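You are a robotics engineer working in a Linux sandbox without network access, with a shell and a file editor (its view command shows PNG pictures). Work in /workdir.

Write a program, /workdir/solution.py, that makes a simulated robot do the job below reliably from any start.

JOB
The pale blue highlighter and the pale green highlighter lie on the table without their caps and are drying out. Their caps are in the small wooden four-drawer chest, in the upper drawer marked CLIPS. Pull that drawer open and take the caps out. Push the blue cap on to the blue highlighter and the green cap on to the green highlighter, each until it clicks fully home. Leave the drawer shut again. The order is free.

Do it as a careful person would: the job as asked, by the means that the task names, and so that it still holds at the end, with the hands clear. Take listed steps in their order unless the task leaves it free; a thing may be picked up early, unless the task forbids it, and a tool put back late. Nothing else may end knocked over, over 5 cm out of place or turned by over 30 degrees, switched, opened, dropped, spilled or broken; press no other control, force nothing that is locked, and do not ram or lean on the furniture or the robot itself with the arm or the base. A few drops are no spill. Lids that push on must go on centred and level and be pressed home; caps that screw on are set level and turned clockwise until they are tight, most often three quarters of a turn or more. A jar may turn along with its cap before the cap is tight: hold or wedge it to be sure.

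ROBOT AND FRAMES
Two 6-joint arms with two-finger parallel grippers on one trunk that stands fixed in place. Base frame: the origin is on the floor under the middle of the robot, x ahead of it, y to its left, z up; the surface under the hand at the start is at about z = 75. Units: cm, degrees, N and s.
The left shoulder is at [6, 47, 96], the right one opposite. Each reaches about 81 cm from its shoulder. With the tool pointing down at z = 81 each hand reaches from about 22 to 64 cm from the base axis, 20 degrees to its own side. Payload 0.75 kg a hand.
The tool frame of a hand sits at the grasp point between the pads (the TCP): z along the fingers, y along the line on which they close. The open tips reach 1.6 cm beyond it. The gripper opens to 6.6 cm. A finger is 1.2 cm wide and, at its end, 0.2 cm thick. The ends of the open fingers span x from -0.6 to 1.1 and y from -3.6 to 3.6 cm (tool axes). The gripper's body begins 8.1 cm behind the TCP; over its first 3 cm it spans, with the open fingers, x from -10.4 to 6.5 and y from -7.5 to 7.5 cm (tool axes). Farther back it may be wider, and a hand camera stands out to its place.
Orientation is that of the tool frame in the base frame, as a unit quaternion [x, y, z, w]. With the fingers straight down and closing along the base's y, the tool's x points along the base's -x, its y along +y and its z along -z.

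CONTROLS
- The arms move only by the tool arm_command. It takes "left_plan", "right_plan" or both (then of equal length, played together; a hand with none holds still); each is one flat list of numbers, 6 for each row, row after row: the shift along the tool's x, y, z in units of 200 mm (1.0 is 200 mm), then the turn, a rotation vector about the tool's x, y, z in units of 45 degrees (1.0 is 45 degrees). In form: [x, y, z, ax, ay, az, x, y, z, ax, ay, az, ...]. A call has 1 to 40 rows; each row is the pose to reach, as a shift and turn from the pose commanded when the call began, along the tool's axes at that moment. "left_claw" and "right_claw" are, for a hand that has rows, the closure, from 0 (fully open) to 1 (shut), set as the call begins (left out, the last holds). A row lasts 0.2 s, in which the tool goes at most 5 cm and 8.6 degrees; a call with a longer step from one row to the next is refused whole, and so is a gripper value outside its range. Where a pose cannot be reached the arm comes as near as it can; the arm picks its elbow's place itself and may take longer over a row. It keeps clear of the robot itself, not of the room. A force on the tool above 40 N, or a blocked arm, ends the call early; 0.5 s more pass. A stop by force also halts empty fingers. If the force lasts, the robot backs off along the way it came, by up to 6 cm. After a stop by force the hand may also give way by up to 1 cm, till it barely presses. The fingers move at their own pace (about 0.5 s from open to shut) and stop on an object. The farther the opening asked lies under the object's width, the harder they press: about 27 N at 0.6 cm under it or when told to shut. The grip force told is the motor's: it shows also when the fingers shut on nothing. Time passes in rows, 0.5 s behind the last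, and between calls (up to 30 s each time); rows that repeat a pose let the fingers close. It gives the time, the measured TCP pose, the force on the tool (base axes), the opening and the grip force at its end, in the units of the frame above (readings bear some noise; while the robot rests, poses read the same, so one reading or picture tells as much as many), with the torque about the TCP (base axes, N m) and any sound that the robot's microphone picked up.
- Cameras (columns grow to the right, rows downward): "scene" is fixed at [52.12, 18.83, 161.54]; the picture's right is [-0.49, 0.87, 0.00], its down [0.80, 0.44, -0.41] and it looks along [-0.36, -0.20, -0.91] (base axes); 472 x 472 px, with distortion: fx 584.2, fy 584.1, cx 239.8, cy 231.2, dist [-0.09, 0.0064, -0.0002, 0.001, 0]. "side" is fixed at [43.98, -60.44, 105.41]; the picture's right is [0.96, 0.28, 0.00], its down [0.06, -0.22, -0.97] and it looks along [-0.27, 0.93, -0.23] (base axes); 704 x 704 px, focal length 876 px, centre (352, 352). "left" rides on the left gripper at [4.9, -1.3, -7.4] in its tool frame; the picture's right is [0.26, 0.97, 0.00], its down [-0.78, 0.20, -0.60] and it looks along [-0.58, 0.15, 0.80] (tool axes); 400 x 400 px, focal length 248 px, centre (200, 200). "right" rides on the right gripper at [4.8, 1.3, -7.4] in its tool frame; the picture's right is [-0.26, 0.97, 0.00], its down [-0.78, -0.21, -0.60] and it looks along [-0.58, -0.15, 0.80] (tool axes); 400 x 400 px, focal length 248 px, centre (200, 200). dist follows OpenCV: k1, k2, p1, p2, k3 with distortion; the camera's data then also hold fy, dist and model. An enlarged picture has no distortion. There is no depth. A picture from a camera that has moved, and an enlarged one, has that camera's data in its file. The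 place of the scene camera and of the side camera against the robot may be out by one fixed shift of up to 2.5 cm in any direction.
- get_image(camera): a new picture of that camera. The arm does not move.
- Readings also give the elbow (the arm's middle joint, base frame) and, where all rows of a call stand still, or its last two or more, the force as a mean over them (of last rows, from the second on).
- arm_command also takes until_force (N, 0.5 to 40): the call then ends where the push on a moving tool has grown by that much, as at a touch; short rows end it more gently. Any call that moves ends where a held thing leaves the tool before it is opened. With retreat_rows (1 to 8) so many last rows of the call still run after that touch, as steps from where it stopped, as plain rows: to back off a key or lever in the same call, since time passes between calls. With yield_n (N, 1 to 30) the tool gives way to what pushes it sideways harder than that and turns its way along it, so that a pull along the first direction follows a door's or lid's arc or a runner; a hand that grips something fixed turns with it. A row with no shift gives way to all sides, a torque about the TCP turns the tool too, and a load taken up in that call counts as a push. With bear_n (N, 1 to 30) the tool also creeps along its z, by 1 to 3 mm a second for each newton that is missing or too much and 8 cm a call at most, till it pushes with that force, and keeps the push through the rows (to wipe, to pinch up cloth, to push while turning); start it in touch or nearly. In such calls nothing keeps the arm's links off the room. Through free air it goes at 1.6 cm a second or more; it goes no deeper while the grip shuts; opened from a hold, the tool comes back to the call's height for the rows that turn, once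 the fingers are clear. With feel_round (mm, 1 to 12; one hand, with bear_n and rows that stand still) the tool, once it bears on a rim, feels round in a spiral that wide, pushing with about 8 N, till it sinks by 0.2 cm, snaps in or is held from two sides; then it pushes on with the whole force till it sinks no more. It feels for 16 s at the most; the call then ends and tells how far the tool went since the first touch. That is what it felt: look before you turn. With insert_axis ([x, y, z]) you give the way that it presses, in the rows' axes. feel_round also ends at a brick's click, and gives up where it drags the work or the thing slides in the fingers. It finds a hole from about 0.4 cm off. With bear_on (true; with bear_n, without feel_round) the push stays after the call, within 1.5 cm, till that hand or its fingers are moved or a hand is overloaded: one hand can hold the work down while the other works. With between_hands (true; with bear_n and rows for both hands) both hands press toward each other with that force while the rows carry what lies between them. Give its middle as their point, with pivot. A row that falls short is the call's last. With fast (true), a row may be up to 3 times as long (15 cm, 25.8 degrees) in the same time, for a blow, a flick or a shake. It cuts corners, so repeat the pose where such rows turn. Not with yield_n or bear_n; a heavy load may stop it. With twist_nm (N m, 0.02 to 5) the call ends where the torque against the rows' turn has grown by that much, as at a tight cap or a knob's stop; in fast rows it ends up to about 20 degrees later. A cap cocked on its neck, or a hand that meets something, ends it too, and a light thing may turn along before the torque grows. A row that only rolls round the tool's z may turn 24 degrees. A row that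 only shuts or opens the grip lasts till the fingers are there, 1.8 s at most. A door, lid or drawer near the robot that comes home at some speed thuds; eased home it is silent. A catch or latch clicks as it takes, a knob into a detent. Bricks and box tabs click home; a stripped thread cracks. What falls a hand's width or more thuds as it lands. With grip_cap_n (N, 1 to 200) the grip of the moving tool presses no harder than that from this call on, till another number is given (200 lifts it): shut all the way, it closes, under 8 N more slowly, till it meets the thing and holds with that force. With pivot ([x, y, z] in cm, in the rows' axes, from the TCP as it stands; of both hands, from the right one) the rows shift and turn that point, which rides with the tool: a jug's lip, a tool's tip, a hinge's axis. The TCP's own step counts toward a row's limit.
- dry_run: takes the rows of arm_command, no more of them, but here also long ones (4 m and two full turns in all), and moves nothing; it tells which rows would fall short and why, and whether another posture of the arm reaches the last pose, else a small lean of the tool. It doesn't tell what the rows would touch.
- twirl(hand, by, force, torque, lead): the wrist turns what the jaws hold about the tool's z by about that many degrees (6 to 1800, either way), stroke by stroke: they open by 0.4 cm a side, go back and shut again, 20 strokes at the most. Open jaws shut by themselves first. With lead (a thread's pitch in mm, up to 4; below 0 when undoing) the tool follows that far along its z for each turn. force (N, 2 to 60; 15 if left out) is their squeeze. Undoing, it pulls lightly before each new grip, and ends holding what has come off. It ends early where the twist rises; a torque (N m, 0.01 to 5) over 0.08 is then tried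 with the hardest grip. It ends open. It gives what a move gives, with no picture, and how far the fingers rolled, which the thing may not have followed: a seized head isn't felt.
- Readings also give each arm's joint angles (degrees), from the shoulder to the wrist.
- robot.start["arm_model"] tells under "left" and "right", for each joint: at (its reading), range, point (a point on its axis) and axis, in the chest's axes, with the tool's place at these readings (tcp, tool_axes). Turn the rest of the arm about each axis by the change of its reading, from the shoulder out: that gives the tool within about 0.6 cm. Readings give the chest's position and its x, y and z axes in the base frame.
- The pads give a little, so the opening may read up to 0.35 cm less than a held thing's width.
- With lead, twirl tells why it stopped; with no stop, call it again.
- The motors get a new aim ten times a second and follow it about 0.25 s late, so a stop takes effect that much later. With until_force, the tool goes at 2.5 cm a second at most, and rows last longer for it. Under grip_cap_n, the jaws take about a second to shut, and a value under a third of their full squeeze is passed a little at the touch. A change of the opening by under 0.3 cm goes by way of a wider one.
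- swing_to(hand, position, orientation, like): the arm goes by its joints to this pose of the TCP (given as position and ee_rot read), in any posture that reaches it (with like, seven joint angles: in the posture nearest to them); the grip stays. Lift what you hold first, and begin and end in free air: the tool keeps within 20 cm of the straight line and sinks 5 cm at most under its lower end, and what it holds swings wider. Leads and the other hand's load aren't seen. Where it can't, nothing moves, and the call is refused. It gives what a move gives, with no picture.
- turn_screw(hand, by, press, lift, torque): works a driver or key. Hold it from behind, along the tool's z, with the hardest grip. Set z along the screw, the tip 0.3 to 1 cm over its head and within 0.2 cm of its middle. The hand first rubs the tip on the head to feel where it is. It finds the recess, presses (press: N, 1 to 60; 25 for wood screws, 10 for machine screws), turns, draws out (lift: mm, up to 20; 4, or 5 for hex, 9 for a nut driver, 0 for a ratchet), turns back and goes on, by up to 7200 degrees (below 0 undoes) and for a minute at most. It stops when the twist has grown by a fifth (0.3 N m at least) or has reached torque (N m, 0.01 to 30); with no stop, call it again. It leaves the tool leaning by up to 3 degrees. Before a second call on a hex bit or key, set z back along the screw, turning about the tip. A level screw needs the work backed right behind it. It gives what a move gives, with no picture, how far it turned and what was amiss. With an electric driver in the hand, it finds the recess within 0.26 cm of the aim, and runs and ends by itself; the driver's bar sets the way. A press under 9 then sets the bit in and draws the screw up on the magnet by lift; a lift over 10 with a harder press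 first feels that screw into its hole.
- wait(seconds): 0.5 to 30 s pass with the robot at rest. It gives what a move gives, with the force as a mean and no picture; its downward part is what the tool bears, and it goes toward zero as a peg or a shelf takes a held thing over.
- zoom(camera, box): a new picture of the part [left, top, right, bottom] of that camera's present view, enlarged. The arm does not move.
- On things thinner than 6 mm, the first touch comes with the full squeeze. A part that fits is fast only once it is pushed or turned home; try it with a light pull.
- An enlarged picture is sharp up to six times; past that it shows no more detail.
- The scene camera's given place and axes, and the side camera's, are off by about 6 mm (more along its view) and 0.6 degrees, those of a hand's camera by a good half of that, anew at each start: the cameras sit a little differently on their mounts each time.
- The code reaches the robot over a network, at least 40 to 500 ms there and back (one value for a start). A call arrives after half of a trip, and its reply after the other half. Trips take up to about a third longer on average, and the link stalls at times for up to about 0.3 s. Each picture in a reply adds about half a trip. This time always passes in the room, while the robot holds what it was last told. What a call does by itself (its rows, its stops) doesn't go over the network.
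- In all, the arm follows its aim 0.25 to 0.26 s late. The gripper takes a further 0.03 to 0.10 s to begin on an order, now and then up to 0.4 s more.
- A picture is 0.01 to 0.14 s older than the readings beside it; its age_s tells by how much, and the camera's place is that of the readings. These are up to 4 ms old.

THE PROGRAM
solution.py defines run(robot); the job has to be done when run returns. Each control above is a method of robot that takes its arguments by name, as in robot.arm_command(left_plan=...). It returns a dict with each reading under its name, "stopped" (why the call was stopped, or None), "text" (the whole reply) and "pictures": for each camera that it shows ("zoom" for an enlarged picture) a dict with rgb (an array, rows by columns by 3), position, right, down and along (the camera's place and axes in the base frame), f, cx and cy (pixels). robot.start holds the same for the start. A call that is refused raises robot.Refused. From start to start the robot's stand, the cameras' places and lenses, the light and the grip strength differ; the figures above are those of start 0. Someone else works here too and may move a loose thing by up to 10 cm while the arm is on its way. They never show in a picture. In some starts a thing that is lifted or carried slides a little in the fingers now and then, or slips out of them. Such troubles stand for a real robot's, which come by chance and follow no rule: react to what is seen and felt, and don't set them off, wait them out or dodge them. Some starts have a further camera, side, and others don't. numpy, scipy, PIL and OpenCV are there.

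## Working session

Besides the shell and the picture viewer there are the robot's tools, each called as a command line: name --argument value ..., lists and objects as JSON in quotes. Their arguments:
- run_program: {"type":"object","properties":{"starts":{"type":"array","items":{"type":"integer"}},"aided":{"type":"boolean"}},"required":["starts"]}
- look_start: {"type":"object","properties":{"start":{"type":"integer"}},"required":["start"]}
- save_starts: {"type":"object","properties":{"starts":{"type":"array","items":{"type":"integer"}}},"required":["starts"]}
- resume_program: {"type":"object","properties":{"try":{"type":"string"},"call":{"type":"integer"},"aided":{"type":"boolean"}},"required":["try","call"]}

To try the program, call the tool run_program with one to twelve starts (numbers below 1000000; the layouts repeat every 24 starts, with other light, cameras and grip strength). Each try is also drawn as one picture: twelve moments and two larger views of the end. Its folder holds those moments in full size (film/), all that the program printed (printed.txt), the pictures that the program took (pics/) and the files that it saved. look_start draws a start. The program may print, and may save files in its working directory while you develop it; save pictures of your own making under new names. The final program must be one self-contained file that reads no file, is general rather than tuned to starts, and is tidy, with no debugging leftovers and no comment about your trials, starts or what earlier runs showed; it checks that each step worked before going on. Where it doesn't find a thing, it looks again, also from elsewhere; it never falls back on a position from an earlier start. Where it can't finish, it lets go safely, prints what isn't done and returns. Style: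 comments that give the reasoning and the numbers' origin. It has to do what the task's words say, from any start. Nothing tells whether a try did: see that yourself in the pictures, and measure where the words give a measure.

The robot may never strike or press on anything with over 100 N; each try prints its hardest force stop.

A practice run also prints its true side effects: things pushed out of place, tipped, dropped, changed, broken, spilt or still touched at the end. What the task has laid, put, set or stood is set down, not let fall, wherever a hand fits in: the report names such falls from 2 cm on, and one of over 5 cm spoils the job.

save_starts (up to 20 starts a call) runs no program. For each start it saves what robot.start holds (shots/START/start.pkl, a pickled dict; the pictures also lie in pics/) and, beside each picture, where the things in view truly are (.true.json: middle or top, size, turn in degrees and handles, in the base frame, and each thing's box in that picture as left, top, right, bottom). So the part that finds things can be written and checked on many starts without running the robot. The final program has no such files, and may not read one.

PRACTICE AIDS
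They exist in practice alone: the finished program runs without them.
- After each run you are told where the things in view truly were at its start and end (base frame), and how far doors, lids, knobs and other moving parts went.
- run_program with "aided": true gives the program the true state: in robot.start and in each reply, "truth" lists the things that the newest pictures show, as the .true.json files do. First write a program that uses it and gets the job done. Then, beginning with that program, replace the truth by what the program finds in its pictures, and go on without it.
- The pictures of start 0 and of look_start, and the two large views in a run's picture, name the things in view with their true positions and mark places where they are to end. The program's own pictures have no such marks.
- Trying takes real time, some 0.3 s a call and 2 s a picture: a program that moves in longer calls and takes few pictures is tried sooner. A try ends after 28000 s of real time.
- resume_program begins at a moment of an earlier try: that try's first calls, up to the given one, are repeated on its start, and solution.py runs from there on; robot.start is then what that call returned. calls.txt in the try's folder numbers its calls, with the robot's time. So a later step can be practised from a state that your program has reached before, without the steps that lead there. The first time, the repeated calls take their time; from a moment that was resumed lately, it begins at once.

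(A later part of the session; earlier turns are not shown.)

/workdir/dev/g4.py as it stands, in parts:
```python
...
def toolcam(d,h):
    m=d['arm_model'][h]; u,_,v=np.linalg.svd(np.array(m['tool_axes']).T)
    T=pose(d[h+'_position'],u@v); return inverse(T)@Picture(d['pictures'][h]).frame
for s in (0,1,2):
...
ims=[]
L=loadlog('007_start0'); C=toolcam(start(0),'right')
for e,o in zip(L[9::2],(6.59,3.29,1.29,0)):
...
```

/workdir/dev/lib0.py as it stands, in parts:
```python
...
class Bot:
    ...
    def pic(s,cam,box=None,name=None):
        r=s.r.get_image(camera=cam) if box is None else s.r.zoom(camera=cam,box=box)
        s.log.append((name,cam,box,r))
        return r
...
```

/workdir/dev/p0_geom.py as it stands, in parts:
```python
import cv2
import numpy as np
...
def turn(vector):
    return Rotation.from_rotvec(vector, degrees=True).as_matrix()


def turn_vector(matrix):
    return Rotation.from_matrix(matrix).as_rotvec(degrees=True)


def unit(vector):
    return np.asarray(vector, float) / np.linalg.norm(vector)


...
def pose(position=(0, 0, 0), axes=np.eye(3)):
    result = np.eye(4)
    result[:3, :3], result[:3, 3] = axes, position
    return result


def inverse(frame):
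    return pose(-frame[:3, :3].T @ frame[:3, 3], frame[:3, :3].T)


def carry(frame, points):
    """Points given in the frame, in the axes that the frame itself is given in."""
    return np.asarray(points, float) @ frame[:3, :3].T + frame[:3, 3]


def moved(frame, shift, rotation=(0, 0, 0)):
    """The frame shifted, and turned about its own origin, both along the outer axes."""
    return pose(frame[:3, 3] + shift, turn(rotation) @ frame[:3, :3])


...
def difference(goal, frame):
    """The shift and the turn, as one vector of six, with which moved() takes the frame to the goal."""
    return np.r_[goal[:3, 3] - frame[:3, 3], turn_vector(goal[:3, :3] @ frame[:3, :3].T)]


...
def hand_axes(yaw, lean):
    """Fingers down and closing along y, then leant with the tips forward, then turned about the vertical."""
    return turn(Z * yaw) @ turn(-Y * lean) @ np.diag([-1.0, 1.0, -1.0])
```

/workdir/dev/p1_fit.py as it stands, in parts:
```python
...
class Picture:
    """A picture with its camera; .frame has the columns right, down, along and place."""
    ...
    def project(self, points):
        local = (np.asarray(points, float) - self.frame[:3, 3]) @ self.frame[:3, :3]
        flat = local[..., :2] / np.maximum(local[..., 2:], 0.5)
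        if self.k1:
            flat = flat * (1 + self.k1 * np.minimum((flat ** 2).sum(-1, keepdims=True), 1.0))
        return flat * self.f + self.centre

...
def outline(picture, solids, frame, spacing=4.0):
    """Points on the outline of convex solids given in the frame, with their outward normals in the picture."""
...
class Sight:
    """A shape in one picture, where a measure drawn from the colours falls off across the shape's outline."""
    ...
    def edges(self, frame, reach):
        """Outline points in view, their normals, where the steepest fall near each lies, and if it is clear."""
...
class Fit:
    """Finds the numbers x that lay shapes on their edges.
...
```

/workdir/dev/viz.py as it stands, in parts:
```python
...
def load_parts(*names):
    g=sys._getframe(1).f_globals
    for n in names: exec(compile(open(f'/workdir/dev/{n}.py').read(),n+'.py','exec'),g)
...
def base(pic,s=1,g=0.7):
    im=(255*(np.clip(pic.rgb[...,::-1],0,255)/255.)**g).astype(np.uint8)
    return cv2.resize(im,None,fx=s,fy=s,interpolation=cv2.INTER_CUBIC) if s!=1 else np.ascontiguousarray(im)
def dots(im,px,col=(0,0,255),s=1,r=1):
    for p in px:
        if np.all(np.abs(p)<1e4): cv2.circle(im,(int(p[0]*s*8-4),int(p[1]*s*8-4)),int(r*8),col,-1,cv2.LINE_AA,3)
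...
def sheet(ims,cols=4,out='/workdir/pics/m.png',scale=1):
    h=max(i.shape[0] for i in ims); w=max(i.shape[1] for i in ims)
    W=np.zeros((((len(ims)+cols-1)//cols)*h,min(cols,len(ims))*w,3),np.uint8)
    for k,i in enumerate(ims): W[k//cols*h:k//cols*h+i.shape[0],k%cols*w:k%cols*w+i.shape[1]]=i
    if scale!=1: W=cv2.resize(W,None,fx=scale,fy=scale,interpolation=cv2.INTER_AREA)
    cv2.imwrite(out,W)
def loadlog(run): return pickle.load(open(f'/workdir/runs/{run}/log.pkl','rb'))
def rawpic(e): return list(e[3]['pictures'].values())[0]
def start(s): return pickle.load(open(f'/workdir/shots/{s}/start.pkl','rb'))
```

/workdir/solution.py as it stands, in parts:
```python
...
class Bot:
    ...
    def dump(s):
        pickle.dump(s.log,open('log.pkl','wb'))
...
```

View /workdir/pics/m.png

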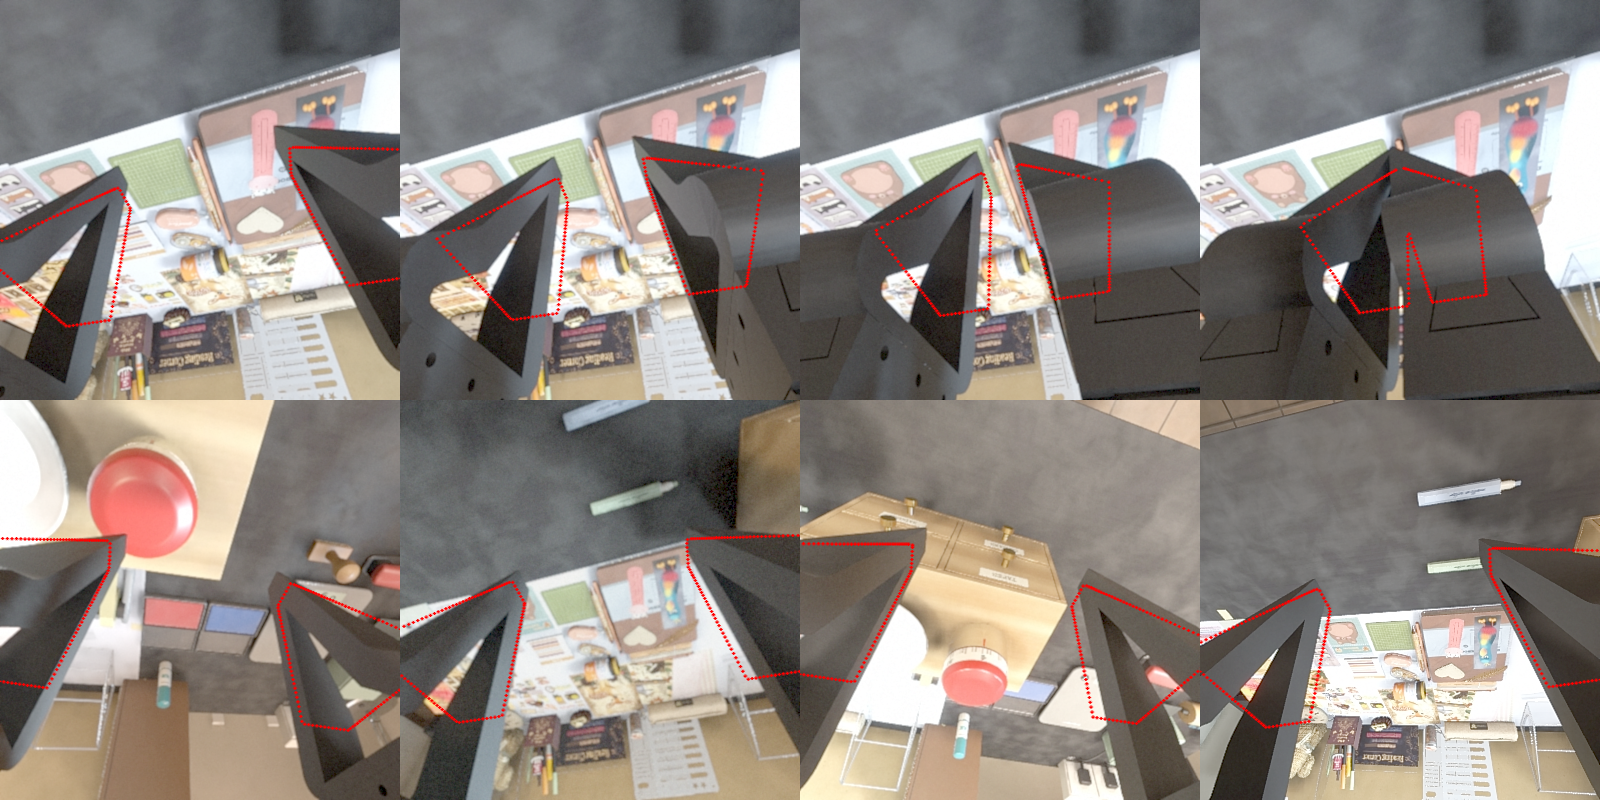

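```bash
cd /workdir/dev; cat > g5.py <<'E'
from viz import *
from scipy.optimize import least_squares
load_parts('p0_geom','p1_fit')
def toolcam(d,h):
    m=d['arm_model'][h]; u,_,v=np.linalg.svd(np.array(m['tool_axes']).T)
    T=pose(d[h+'_position'],u@v); return inverse(T)@Picture(d['pictures'][h]).frame
def finger(g,opening,side):
    zt,x0,x1,sx0,sx1,sy,t0,st,y0=g
    return np.array([[x,side*(opening/2+y0+y),zt-h] for h in (0,4.0) for x in (x0-sx0*h,x1+sx1*h) for y in (sy*h,t0+st*h)])
def root(g,opening,side):
    zt,x0,x1,sx0,sx1,sy,t0,st,y0=g
    return np.array([[x,side*(opening/2+y0+y),zt-h] for h,hh,t in ((3.7,3.7,1.85),(5.0,5.0,2.3),(5.9,5.9,2.45),(6.6,5.5,2.5),(7.5,4,2.5)) for x in (x0-sx0*hh,x1+sx1*hh) for y in (sy*h,t)])
g=np.array([0.8,-0.2,0.95,.34,.34,.09,.15,.45,0])
items=[]
L=loadlog('007_start0'); C=toolcam(start(0),'right')
for k,e in enumerate(L[9:]):
    p=Picture(rawpic(e)); p.frame=C; items.append((p,(6.59,3.29,1.29,0)[k//2],0))
L=loadlog('005_start0'); C=toolcam(start(0),'left')
for k,o in ((1,4.0),(3,4.0),(9,3.96),(10,3.96),(11,3.96)):
    p=Picture(rawpic(L[k])); p.frame=C; items.append((p,o,1))
L=loadlog('007_start0')
for k in (0,1,3):
    p=Picture(rawpic(L[k])); p.frame=C; items.append((p,6.59,1))
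n=2; given=[toolcam(start(0),'right')[:3,3],C[:3,3]]
for s in range(1,24):
  for h in('right','left'):
    d=start(s); p=Picture(d['pictures'][h]); p.frame=toolcam(d,h); items.append((p,6.59,n)); n+=1; given.append(p.frame[:3,3])
off=np.zeros((n,6)); sp=np.r_[.35,.35,.35,.35,.35,.35]
def fr(p,x):  # fingers' frame: turn about the camera
    return pose(p.frame[:3,3]+x[:3],turn(x[3:]))@pose(-p.frame[:3,3])
def sights(i):
    S=[]
    for p,o,k in items:
        if k==i:
            p.hidden=[carry(fr(p,off[i]),root(g,o,s)) for s in(-1,1)]
            S.append(Sight(p,[finger(g,o,s) for s in(-1,1)],darkness,0.08,6)); S[-1].o=o
    return S
for it in range(4):
    data=[]
    for i in range(n):
        S=sights(i); F=Fit(S,lambda x:[fr(s.picture,x) for s in S],sp,(24,16,10,6,4) if it<2 else (6,4,3),off[i]); off[i]=F.x
        for s in S:
            pts,nr,fd,cl=s.edges(fr(s.picture,off[i]),6 if it<2 else 3)
            V=np.vstack(s.solids); W=[]
            # express each point as a mix of two vertices
            for P in pts[cl]:
                best=None; k0=0 if P[1]<0 else 8
                A=V[k0:k0+8]; D=A[None]-A[:,None]; t=np.clip(((P-A)[:,None]*D).sum(-1)/((D**2).sum(-1)+1e-9),0,1)
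                e=np.linalg.norm(A[:,None]+t[...,None]*D-P,axis=-1); a,b=np.unravel_index(e.argmin(),e.shape)
                w=np.zeros(16); w[k0+a]+=1-t[a,b]; w[k0+b]+=t[a,b]; W.append(w)
            if len(W): data.append((i,s,np.array(W),nr[cl],fd[cl]))
    def res(v):
        gg=v[:9]; o=v[9:].reshape(n,6)
        r=[((s.picture.project(carry(fr(s.picture,o[i]),W@np.vstack([finger(gg,s.o,k) for k in(-1,1)])))-fd)*nr).sum(1) for i,s,W,nr,fd in data]
        r=np.concatenate(r); r=np.sign(r)*np.sqrt(np.log1p(r**2))
        return np.r_[r,(o/sp).ravel()*1.5,gg[8]*20]
    r=least_squares(res,np.r_[g,off.ravel()],max_nfev=8); g=r.x[:9]; off=r.x[9:].reshape(n,6)
    print(np.round(g,3),off.std(0),np.median(abs(r.fun)))
given=np.array(given); given[:,1]=abs(given[:,1]); print('given',given.mean(0),given.std(0))
print([np.corrcoef(given[:,k],off[:,k])[0,1] for k in (0,2)]); print(off[:8])
ims=[]
for p,o,k in items[:8]+items[16:20]:
    im=base(p,1,.5); dots(im,p.project(outline(p,[finger(g,o,s) for s in(-1,1)],fr(p,off[k]))[0]))
    dots(im,p.project(outline(p,[root(g,o,s) for s in(-1,1)],fr(p,off[k]))[0]),(0,255,0)); ims.append(im)
sheet(ims)
E
time python3 g5.py
```

```text
[ 1.33 -0.13  0.96  0.36  0.18  0.1   0.22  0.5   0.04] [0.31 0.19 0.42 0.15 0.13 0.36] 0.20133292949584547
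[ 1.56 -0.05  0.92  0.35  0.2   0.1   0.16  0.44  0.02] [0.3  0.19 0.43 0.15 0.16 0.38] 0.20073456364800504
[ 1.57 -0.06  0.93  0.35  0.2   0.1   0.12  0.46  0.02] [0.31 0.19 0.43 0.14 0.14 0.36] 0.19043496199087762
[ 1.57 -0.05  0.93  0.35  0.2   0.1   0.11  0.46  0.02] [0.31 0.19 0.43 0.16 0.14 0.37] 0.1912513989489818
given [ 4.87  1.3  -7.31] [0.11 0.08 0.07]
[np.float64(0.22695398211249015), np.float64(0.19656431011133907)]
[[-0.01 -0.3   0.65 -0.14 -0.22 -0.48]
 [-0.03  0.04  0.03  0.47  0.18 -0.38]
 [-0.28  0.16 -0.16  0.21  0.18 -0.33]
 [-0.61 -0.14  0.3   0.23 -0.18 -0.55]
 [-0.23 -0.25 -0.14  0.02  0.12 -0.12]
 [-0.07  0.27  0.14 -0.06  0.14  0.02]
 [ 0.07  0.07 -0.34  0.12  0.08 -0.13]
 [ 0.58  0.16 -0.23 -0.08 -0.03  0.14]]
real	0m36.618s
user	0m43.702s
sys	0m0.614s
```

View /workdir/pics/m.png

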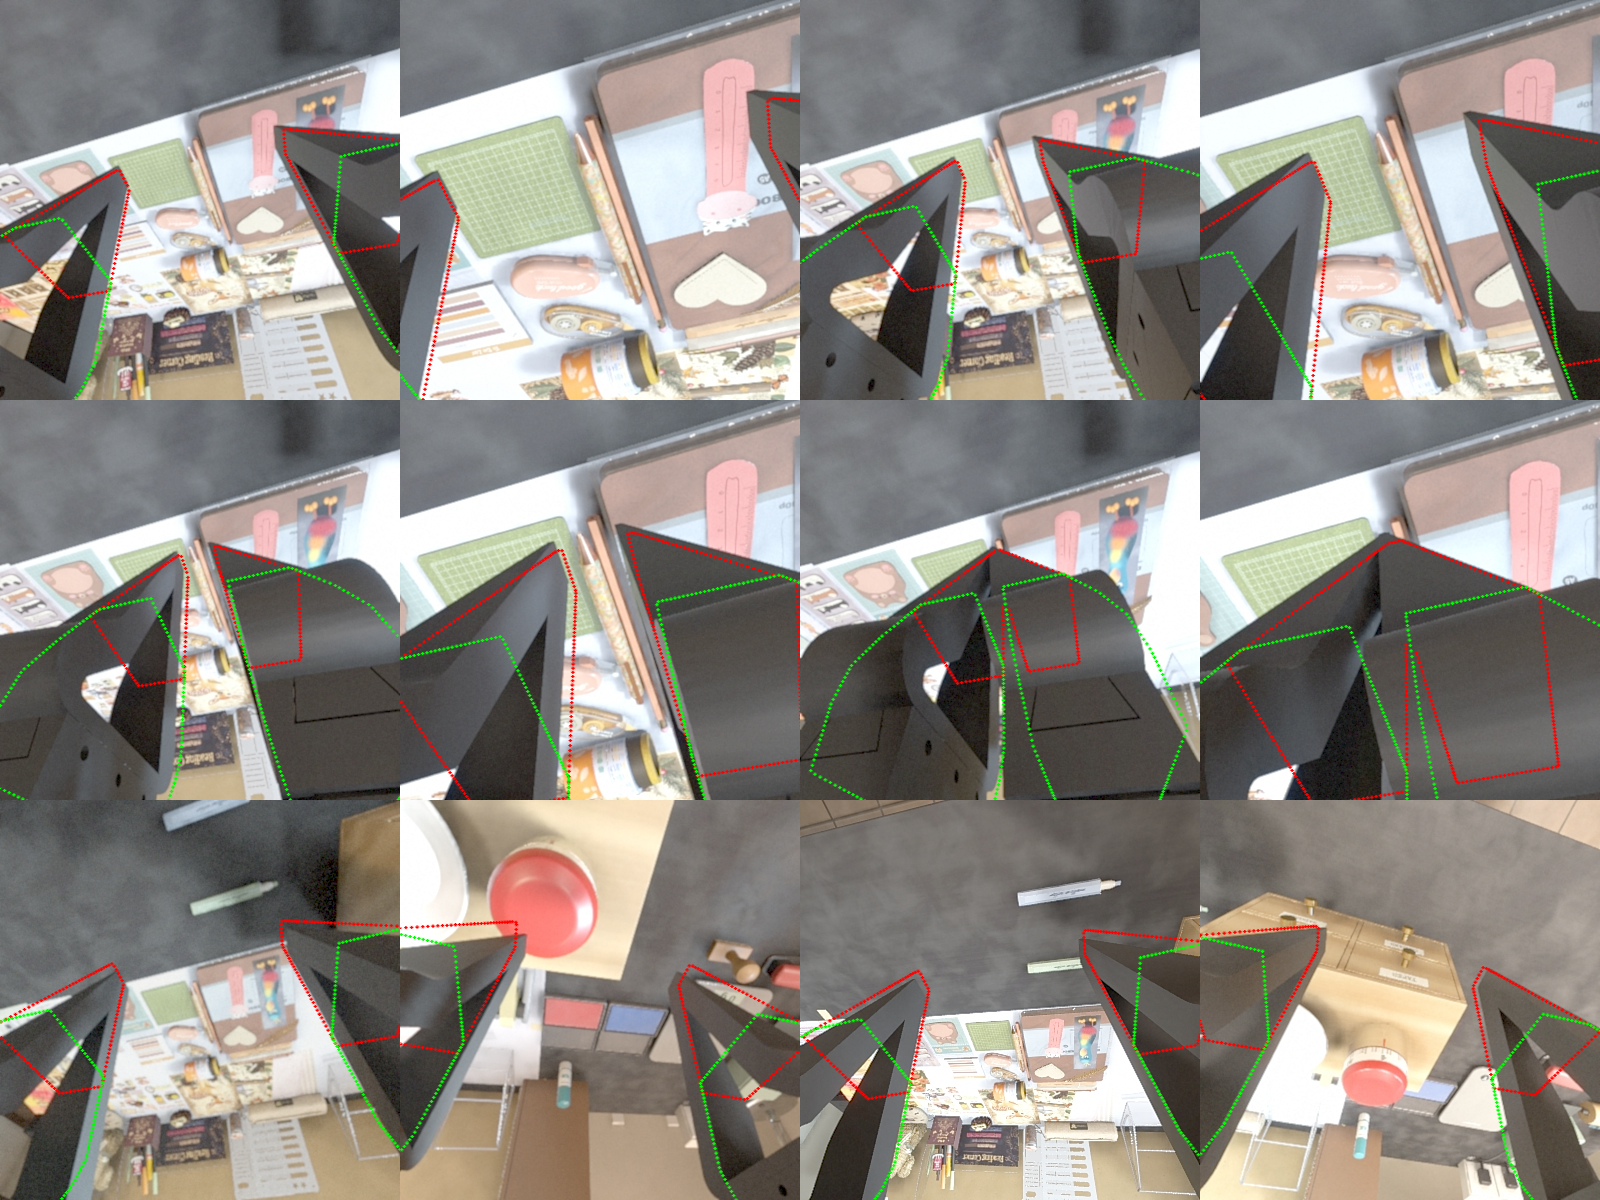

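```bash
cd /workdir/dev; cat >> viz.py <<'E'
def draw(im,pic,solids,frame,col=(0,0,255),s=1,r=1):
    g=sys._getframe(1).f_globals
    pts=g['outline'](pic,solids,frame)[0]; dots(im,pic.project(g['carry'](frame,pts)),col,s,r)
E
python3 - <<'E'
s=open('g5.py').read()
s=s[:s.index('ims=[]')]+'''ims=[]
for p,o,k in items[:8:2]+items[5:6]+items[8:11]+items[16:20]:
    im=base(p,1,.5); draw(im,p,[finger(g,o,s) for s in(-1,1)],fr(p,off[k]),r=.6)
    draw(im,p,[root(g,o,s) for s in(-1,1)],fr(p,off[k]),(0,255,0),r=.6); ims.append(im)
sheet(ims)
'''
s=s.replace('g=np.array([0.8,-0.2,0.95,.34,.34,.09,.15,.45,0])','g=np.array([1.57,-0.05,0.93,.35,.2,.1,.11,.46,0.02])')
open('g5.py','w').write(s)
E
python3 g5.py | head -4
```

```text
[ 1.61 -0.07  0.91  0.36  0.2   0.1   0.14  0.45  0.01] [0.32 0.2  0.38 0.12 0.13 0.27] 0.17991888723364902
[ 1.61 -0.07  0.91  0.35  0.2   0.1   0.14  0.45  0.01] [0.32 0.19 0.38 0.12 0.14 0.28] 0.16819363276356852
[ 1.61 -0.07  0.91  0.35  0.2   0.1   0.14  0.46  0.01] [0.32 0.19 0.38 0.12 0.14 0.28] 0.16438469826024057
[ 1.61 -0.07  0.91  0.35  0.19  0.1   0.14  0.46  0.01] [0.32 0.19 0.38 0.14 0.14 0.3 ] 0.1639394938014488
```

View /workdir/pics/m.png

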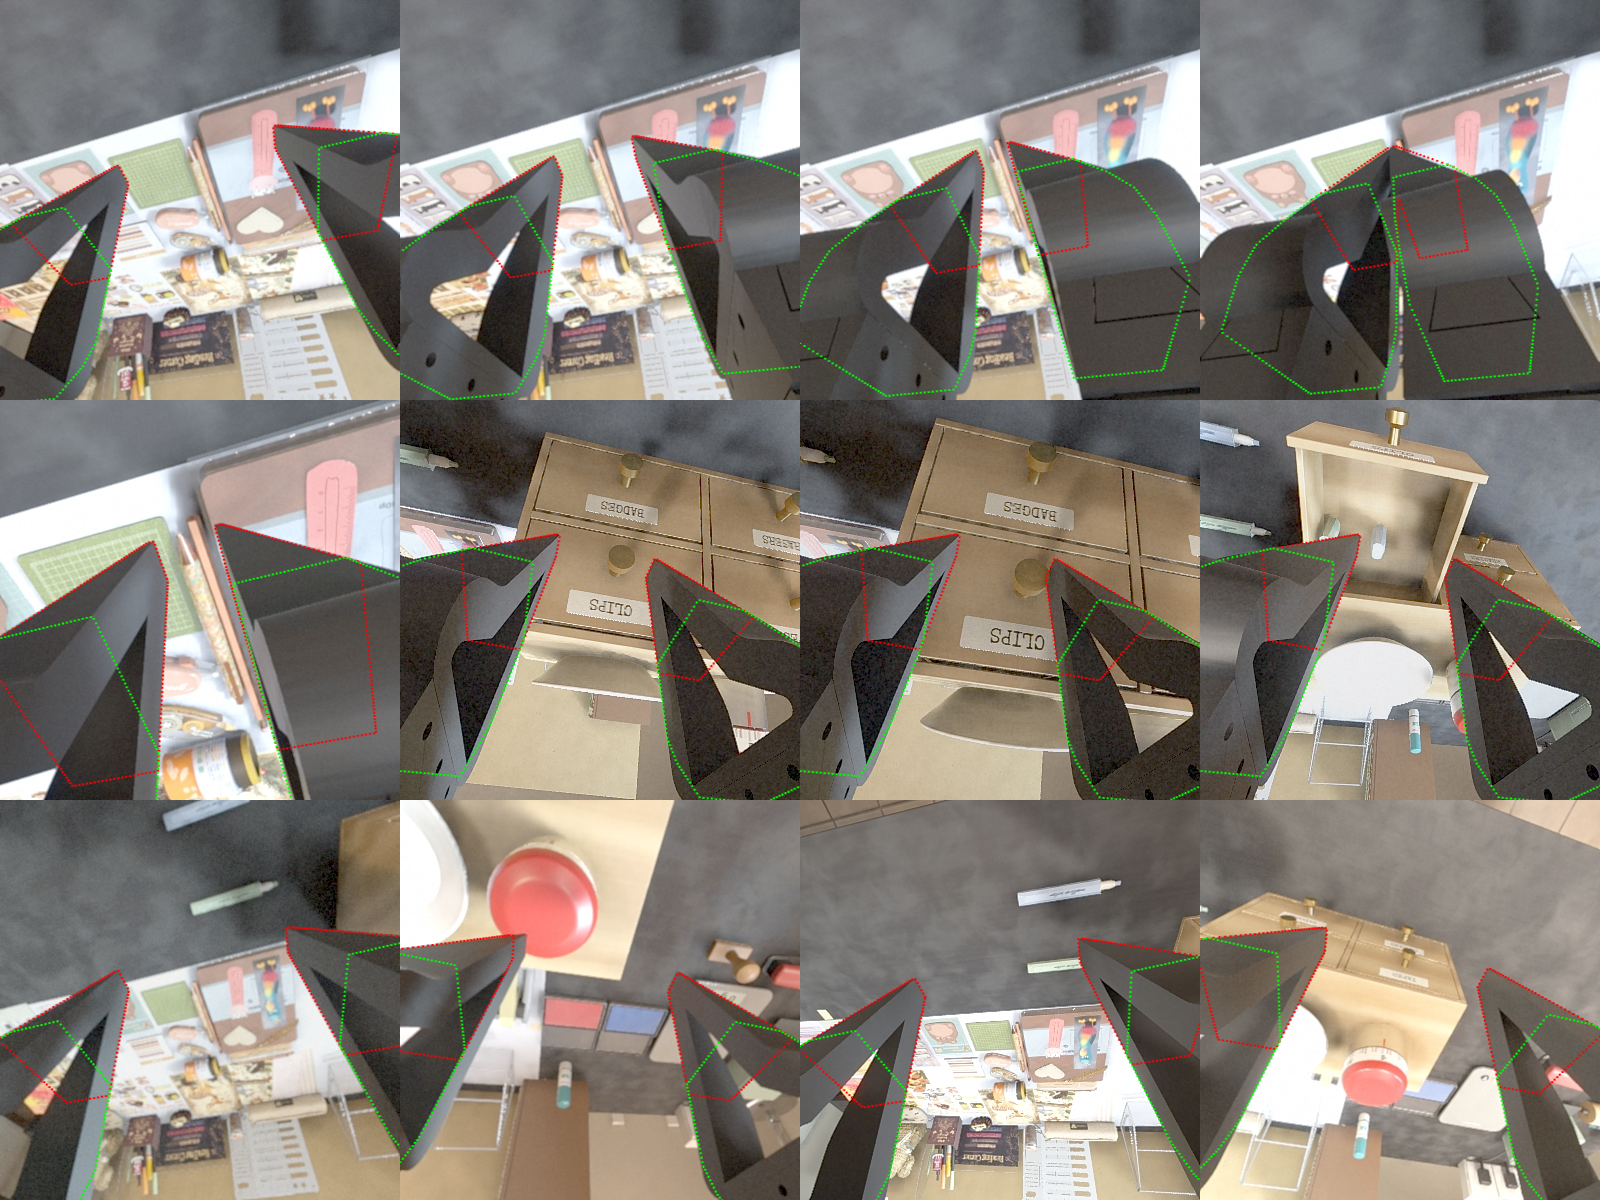

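```bash
cd /workdir/dev; cat > p2_shapes.py <<'E'

# ---------------------------------------------------------------- shapes (measured in enlarged pictures)

TABLE = 75.0


def box(xs, ys, zs):
    return np.array([(x, y, z) for x in xs for y in ys for z in zs], float)


def stacked(*sections):
    """A convex solid through cross-sections, each given as (z, corners in x and y)."""
    return np.array([(x, y, z) for z, corners in sections for x, y in corners])


def circle(diameter):
    around = np.radians(np.arange(0, 360, 15))
    return diameter / 2 * np.c_[np.cos(around), np.sin(around)]


# Pen and cap share one frame once the cap is home: its origin is at the pen's shoulder and the cap's mouth, z runs
# from the pen's tail to the cap's closed end, x across the thin way and y across the wide way.
THIN, WIDE, BARREL, NOSE, CAP_LENGTH = 1.2, 1.5, 9.1, 2.2, 3.6
OCTAGON = [(i * x, j * y) for x, y in ((THIN / 2, 0.42), (0.28, WIDE / 2)) for i in (-1, 1) for j in (-1, 1)]
PEN = [stacked((-BARREL, OCTAGON), (-0.1, OCTAGON)),
       box((-THIN / 2, THIN / 2), (-WIDE / 2, WIDE / 2), (-0.1, 0)),
       stacked((0, circle(0.85)), (1.1, circle(0.85)), (1.65, circle(0.55))),
       box((-0.12, 0.12), (-0.22, 0.22), (1.65, NOSE))]
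CAP = [stacked((0, OCTAGON), (CAP_LENGTH, OCTAGON))]
CAPPED = [stacked((-BARREL, OCTAGON), (CAP_LENGTH, OCTAGON))]

# The chest's frame has its origin at the foot of the front's middle, x into the chest, y to the left and z up.
CHEST = box((0, 15), (-12.5, 12.5), (0, 15))
COLUMN, ROW = 6.1, 7.2  # the drawers lie this far to either side of the middle, and this far above each other
LABEL_Z, KNOB_Z, KNOB_OUT = 12.85, 10.5, 1.6  # of the upper drawers: the label's middle and that of the knob's head
LABEL = box((0,), (-2.5, 2.5), (-0.7, 0.7))
LABELS = [LABEL + (0, y, z) for y in (-COLUMN, COLUMN) for z in (LABEL_Z, LABEL_Z - ROW)]
KNOBS = [box((-2.0, 0), (-0.75, 0.75), (-0.75, 0.75)) + (0, y, z) for y in (-COLUMN, COLUMN) for z in (KNOB_Z, KNOB_Z - ROW)]
TRAVEL, DRAWER_FLOOR = 11.0, 8.2

TIP = np.array([0.42, 0.0, 1.61])  # the middle of the fingers' ends in the tool frame


def fingers(opening):
    """In the tool frame: the fingers' ends, which have straight edges, and hulls round their roots."""
    def solid(side, *levels):  # each level: the way back from the tip, the way back that sets its width, thickness
        return np.array([(x, side * (opening / 2 + y), TIP[2] - back) for back, spread, thick in levels
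                         for x in (-0.07 - 0.35 * spread, 0.91 + 0.2 * spread) for y in (0.1 * back, thick)])
    return ([solid(side, (0, 0, 0.15), (4, 4, 1.98)) for side in (-1, 1)],
            [solid(side, (3.7, 3.7, 1.85), (5, 5.5, 2.4), (6.2, 6.6, 2.6), (9, 6, 2.7)) for side in (-1, 1)])

E
cat > p3_arm.py <<'E'

# ---------------------------------------------------------------- the arms

class Trouble(Exception):
    """A step did not work out."""


class Arm:
    """One arm with its hand and camera. Its poses are as its own motors read them, which is up to 2 cm and 6 degrees
    from the truth; so whatever it must meet exactly is found with its own camera from close by."""

    JOINTS = [0, 1, 3, 4, 5, 6]  # the readings' third entry is no joint
    STICK = np.array([0.15, 1.0, 0.48, 0.2, 0.27, 0.2])  # degrees by which each joint's aim must lead before it moves
    FULL = 6.6  # the widest opening

    def __init__(self, robot, side, team):
        self.robot, self.side, self.team = robot, side, team
        self.model = {key: np.array(value) for key, value in robot.start["arm_model"][side].items()}
        self.trunk = np.array(robot.start["chest position"], float)
        self.note(robot.start)
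        self.aim, self.sag = self.tool, np.zeros(6)
        self.given_mount = inverse(self.tool) @ Picture(robot.start["pictures"][side]).frame
        self.mount = self.given_mount
        self.lens = Picture(robot.start["pictures"][side])

    def note(self, reply):
        self.tool = pose(reply[self.side + "_position"], Rotation.from_quat(reply[self.side + "_ee_rot"]).as_matrix())
        self.joints = np.array(reply[self.side + "_joint angles"], float)[self.JOINTS]
        self.opening = reply[self.side + "_opening"]
        self.force = np.array(reply[self.side + "_contact_force"], float)

    def kinematics(self, joints):
        """The tool's pose at these joint angles, and how it shifts and turns with each."""
        frame, lines = pose(self.trunk), []
        for value, k in zip(joints, self.JOINTS):
            axis, point = unit(self.model["axis"][k]), self.model["point"][k]
            lines.append((frame[:3, :3] @ axis, carry(frame, point)))
            rotation = turn(axis * (value - self.model["at"][k]))
            frame = frame @ pose(point - rotation @ point, rotation)
        tool = frame @ pose(self.model["tcp"], self.model["tool_axes"].T)
        axes, points = np.array(lines).transpose(1, 0, 2)
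        return tool, np.vstack([np.radians(np.cross(axes, tool[:3, 3] - points)).T, axes.T])

    def follow(self, path):
        """The joint angles and their effects along a path of poses, and whether all of it is within reach."""
        joints, states, within = self.joints, [], True
        low, high = self.model["range"][self.JOINTS].T
        for goal in path:
            for _ in range(3):
                tool, effect = self.kinematics(joints)
                step = np.linalg.solve(effect.T @ effect + 1e-4 * np.eye(6), effect.T @ difference(goal, tool))
                joints = joints + np.clip(step, -10, 10)
            within &= np.abs(step).max() < 0.5 and (joints > low + 3).all() and (joints < high - 3).all()
            states.append((joints, effect))
        return states, within

    def route(self, goal, pace):
        """Poses on the straight way to the goal, turning the long way round where the wrist's stop bars the short."""
        shift, short = np.split(difference(goal, self.tool), 2)
        size = np.linalg.norm(short)
        routes = []
        for rotation in [short] + ([short * (1 - 360 / size)] if size > 45 else []):
            count = int(np.ceil(max(np.linalg.norm(shift) / pace, np.linalg.norm(rotation) / 6, 1)))
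            path = [moved(self.tool, shift * share, rotation * share) for share in np.linspace(0, 1, count + 1)]
            routes.append((path, *self.follow(path)))
            if routes[-1][2]:
                return routes[-1]
        return routes[0]

    def reaches(self, goal):
        return self.route(goal, 5.0)[2]

    def play(self, aims, opening=None, **options):
        """Sends poses as rows."""
        for first in range(0, len(aims), 40):
            part = aims[first:first + 40]
            rows = [inverse(self.aim) @ aim for aim in part]
            order = {self.side + "_plan": [float(value) for row in rows
                                           for value in np.r_[row[:3, 3] / 20, turn_vector(row[:3, :3]) / 45]]}
            if opening is not None:
                order[self.side + "_claw"] = float(np.clip(1 - opening / self.FULL, 0, 1))
            reply = self.robot.arm_command(**order, **options)
            for arm in self.team:
                arm.note(reply)
            self.aim = part[-1]
            if reply["stopped"] or np.linalg.norm(self.aim[:3, 3] - self.tool[:3, 3]) > 5:
                self.aim = self.tool  # after a stop, or out of reach, the robot aims where the arm has got to
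                break
        return reply

    def move(self, goal, pace=2.0, opening=None, **options):
        """Goes straight to the goal at so many cm a row. Each joint's aim leads by what the joint needs to move."""
        path, states, _ = self.route(goal, pace)
        first, effect = states[0]
        lead = np.clip((self.lag(effect) - self.sag) / self.STICK, -1, 1)
        anchor, aims = first, []
        for place, (joints, effect) in zip(path[1:], states[1:]):
            going = np.abs(joints - anchor) > 0.04
            lead, anchor = np.where(going, np.sign(joints - anchor), lead), np.where(going, joints, anchor)
            aims.append(moved(place, *np.split(effect @ (self.sag + lead * self.STICK), 2)))
        reply = self.play(spread_out(self.aim, aims + aims[-1:]), opening, **options)
        if not reply["stopped"]:
            joints, effect = self.follow([self.tool])[0][0]
            lag = self.lag(effect)
            went = (np.abs(joints - first) > 0.1) & going
            self.sag = np.clip(np.where(went, lag - lead * self.STICK, np.clip(self.sag, lag - self.STICK, lag + self.STICK)), -2, 2)
        return reply

    def lag(self, effect):
        return np.linalg.solve(effect.T @ effect + 1e-4 * np.eye(6), effect.T @ difference(self.aim, self.tool))

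    def settle(self, goal, within=0.1, pace=2.0, opening=None):
        """Moves to the goal and corrects until the reading is that near it."""
        for _ in range(4):
            self.move(goal, pace, opening)
            opening = None
            if np.linalg.norm(goal[:3, 3] - self.tool[:3, 3]) < within:
                return

    def push(self, shift, pace=0.5, **options):
        """Shifts the aim itself, so that a force that the hand already exerts is kept."""
        count = int(np.ceil(max(np.linalg.norm(shift) / pace, 1)))
        return self.play([moved(self.aim, np.multiply(shift, k / count)) for k in range(1, count + 1)], **options)

    def grip(self, opening, **options):
        """Sets the fingers and waits for them: they need up to 0.5 s to begin and 0.5 s to go."""
        return self.play([self.aim] * 5, opening, **options)

    def look(self, at=None):
        """A picture from the hand, enlarged round the given points if there are any."""
        if at is None:
            data = self.robot.get_image(camera=self.side)["pictures"][self.side]
        else:
            self.lens.frame = self.tool @ self.given_mount @ inverse(self.mount) @ self.mount
            self.lens.frame = self.tool @ self.mount
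            data = self.robot.zoom(camera=self.side, box=window(self.lens, at))["pictures"]["zoom"]
        picture = Picture(data)
        picture.tool = picture.frame @ inverse(self.given_mount)
        picture.frame = picture.tool @ self.mount
        picture.hidden = [carry(picture.tool, solid) for part in fingers(self.opening) for solid in part]
        return picture

    def learn_mount(self, views):
        """Finds where the camera really sits from where the fingers show in views, given as (picture, opening)."""
        camera = self.mount[:3, 3]

        def fingers_frame(x):
            return pose(camera + x[:3], turn(x[3:])) @ pose(-camera)

        def sights(x, margin):
            result = []
            for picture, opening in views:
                ends, roots = fingers(opening)
                own = copy.copy(picture)
                own.frame, own.hidden = self.mount, [carry(fingers_frame(x), root) for root in roots]
                result.append(Sight(own, ends, darkness, 0.08, margin))
            return result

        fit, x = None, np.zeros(6)
        for margin, reaches in ((14, (28, 20, 14, 10)), (6, (10, 6, 4, 3))):
            fit = Fit(sights(x, margin), lambda v: [fingers_frame(v)] * len(views), [0.35] * 6, reaches, x)
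            x = fit.x
        if fit.share.mean() < 0.4:
            return False
        self.mount = inverse(fit.frames[0]) @ self.mount
        return True


def spread_out(start, aims):
    """The poses, with more put between those that lie too far apart for one row (5 cm, 8.6 degrees)."""
    result = []
    for aim in aims:
        shift, rotation = np.split(difference(aim, start), 2)
        count = int(np.ceil(max(np.linalg.norm(shift) / 4.5, np.linalg.norm(rotation) / 8, 1)))
        result += [moved(start, shift * k / count, rotation * k / count) for k in range(1, count + 1)]
        start = aim
    return result


def window(picture, points):
    """The square part of a picture that holds the points, enlarging six times at most."""
    pixels = np.clip(picture.project(points), 0, picture.size)
    low, high = pixels.min(0), pixels.max(0)
    size = int(np.clip((high - low).max(), picture.size / 6 + 1, picture.size - 1))
    left, top = np.clip((low + high - size) / 2, 0, picture.size - size).astype(int).tolist()
    return [left, top, left + size, top + size]

E
sed -i '/self.given_mount @ inverse(self.mount) @ self.mount/d' p3_arm.py
sed -i 's/^import cv2$/import copy\n\nimport cv2/' p0_geom.py
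cat > hooks.py <<'E'

# ======== development hooks
import pickle, sys, time, os
np.set_printoptions(precision=2, suppress=True, linewidth=220)
LOG=[]; TRUTH={}
class Spy:
    def __init__(s,r): s._r=r; s.start=r.start; s.Refused=r.Refused; s.t=0; s.n=0; s._keep(r.start)
    def _keep(s,r):
        if r.get('truth'): TRUTH['now']=r['truth']
        if 'time' in r: s.t=r['time']
    def __getattr__(s,k):
        f=getattr(s._r,k)
        def g(**a):
            s.n+=1
            r=f(**a); s._keep(r)
            LOG.append((k,a,{x:y for x,y in r.items()}))
            if r.get('stopped'): print('   STOP',s.n,r['stopped'])
            for key in r:
                if 'sound' in key or 'hear' in key: print('   SOUND',s.n,key,r[key])
            return r
        return g
def truth(name): return [t for t in TRUTH.get('now',[]) if t['name']==name]
NF=[0]
_fit_init=Fit.__init__
def _spy_fit(self,sights,place,spread,reaches,start=None):
    _fit_init(self,sights,place,spread,reaches,start)
    self._dbg=(sights,place(np.zeros(len(spread)) if start is None else np.array(start,float)))
Fit.__init__=_spy_fit
def show(fit,name):
    sights,f0=fit._dbg; pics={}
    for s,a,b in zip(sights,f0,fit.frames):
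        p=s.picture
        if id(p) not in pics:
            im=np.ascontiguousarray((255*(p.rgb[...,::-1]/255.)**.75).astype(np.uint8))
            cs,_=cv2.findContours(s.blocked.astype(np.uint8),cv2.RETR_LIST,cv2.CHAIN_APPROX_NONE); cv2.drawContours(im,cs,-1,(140,90,0),1)
            pics[id(p)]=im
        im=pics[id(p)]
        for q in p.project(carry(a,outline(p,s.solids,a,8)[0])):
            if abs(q).max()<1e4: cv2.circle(im,(int(q[0]),int(q[1])),0,(255,0,255),-1)
        pts,nr,fd,cl=s.edges(b,4); px=p.project(carry(b,pts)); ok=cl&(abs(((px-fd)*nr).sum(1))<1.5)
        for q,o in zip(px,ok): cv2.circle(im,(int(q[0]*8-4),int(q[1]*8-4)),7,(0,200,0) if o else (0,0,255),-1,cv2.LINE_AA,3)
    os.makedirs('dbg',exist_ok=True)
    for im in pics.values():
        NF[0]+=1
        cv2.putText(im,f'{np.round(fit.share,2)} {fit.seen}',(3,im.shape[0]-6),0,.42,(0,255,255),1,cv2.LINE_AA)
        cv2.imwrite(f'dbg/{NF[0]:03d}_{name}.jpg',im,[1,90])
SPY=[None]
def dbg(*a): print(f'[{SPY[0].n} t={SPY[0].t:.0f}]',*a)
_run=run
def run(robot):
    SPY[0]=Spy(robot)
    try: _run(SPY[0])
    finally: pickle.dump((robot.start,LOG),open('log.pkl','wb'))
E
cat > e6.py <<'E'
def run(robot):
    team=[]; team+=[Arm(robot,s,team) for s in('left','right')]; L,R=team
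    c=np.array([t for t in robot.start['truth'] if t['name']=='desk chest'][0]['centre'])-[7.5,0,7.5]
    def go(a,p,yaw,lean,o=None):
        g=pose(p,hand_axes(yaw,lean)); a.move(g,opening=o); dbg(a.side,difference(g,a.tool),a.sag); a.look()
    go(R,[38,-16,100],0,0,6.6)
    go(L,[24,16,104],0,22,6.6)
    go(L,c+[-12,0,24],0,24)
    go(L,c+[-6,-6.1,15],0,30,4.0)
    go(L,c+[-4,-6.1,13],0,30)
    go(R,[44,-22,92],0,15,3.0)
    go(R,c+[-5.5,-26,9],-90,-25,4.0)
    go(R,c+[-5.5,-25,4],-90,-25)
    go(R,c+[4.5,-26,9],-90,-25)
E
cat p0_geom.py p1_fit.py p2_shapes.py p3_arm.py e6.py hooks.py > ../solution.py
```

```text
(no output)
```

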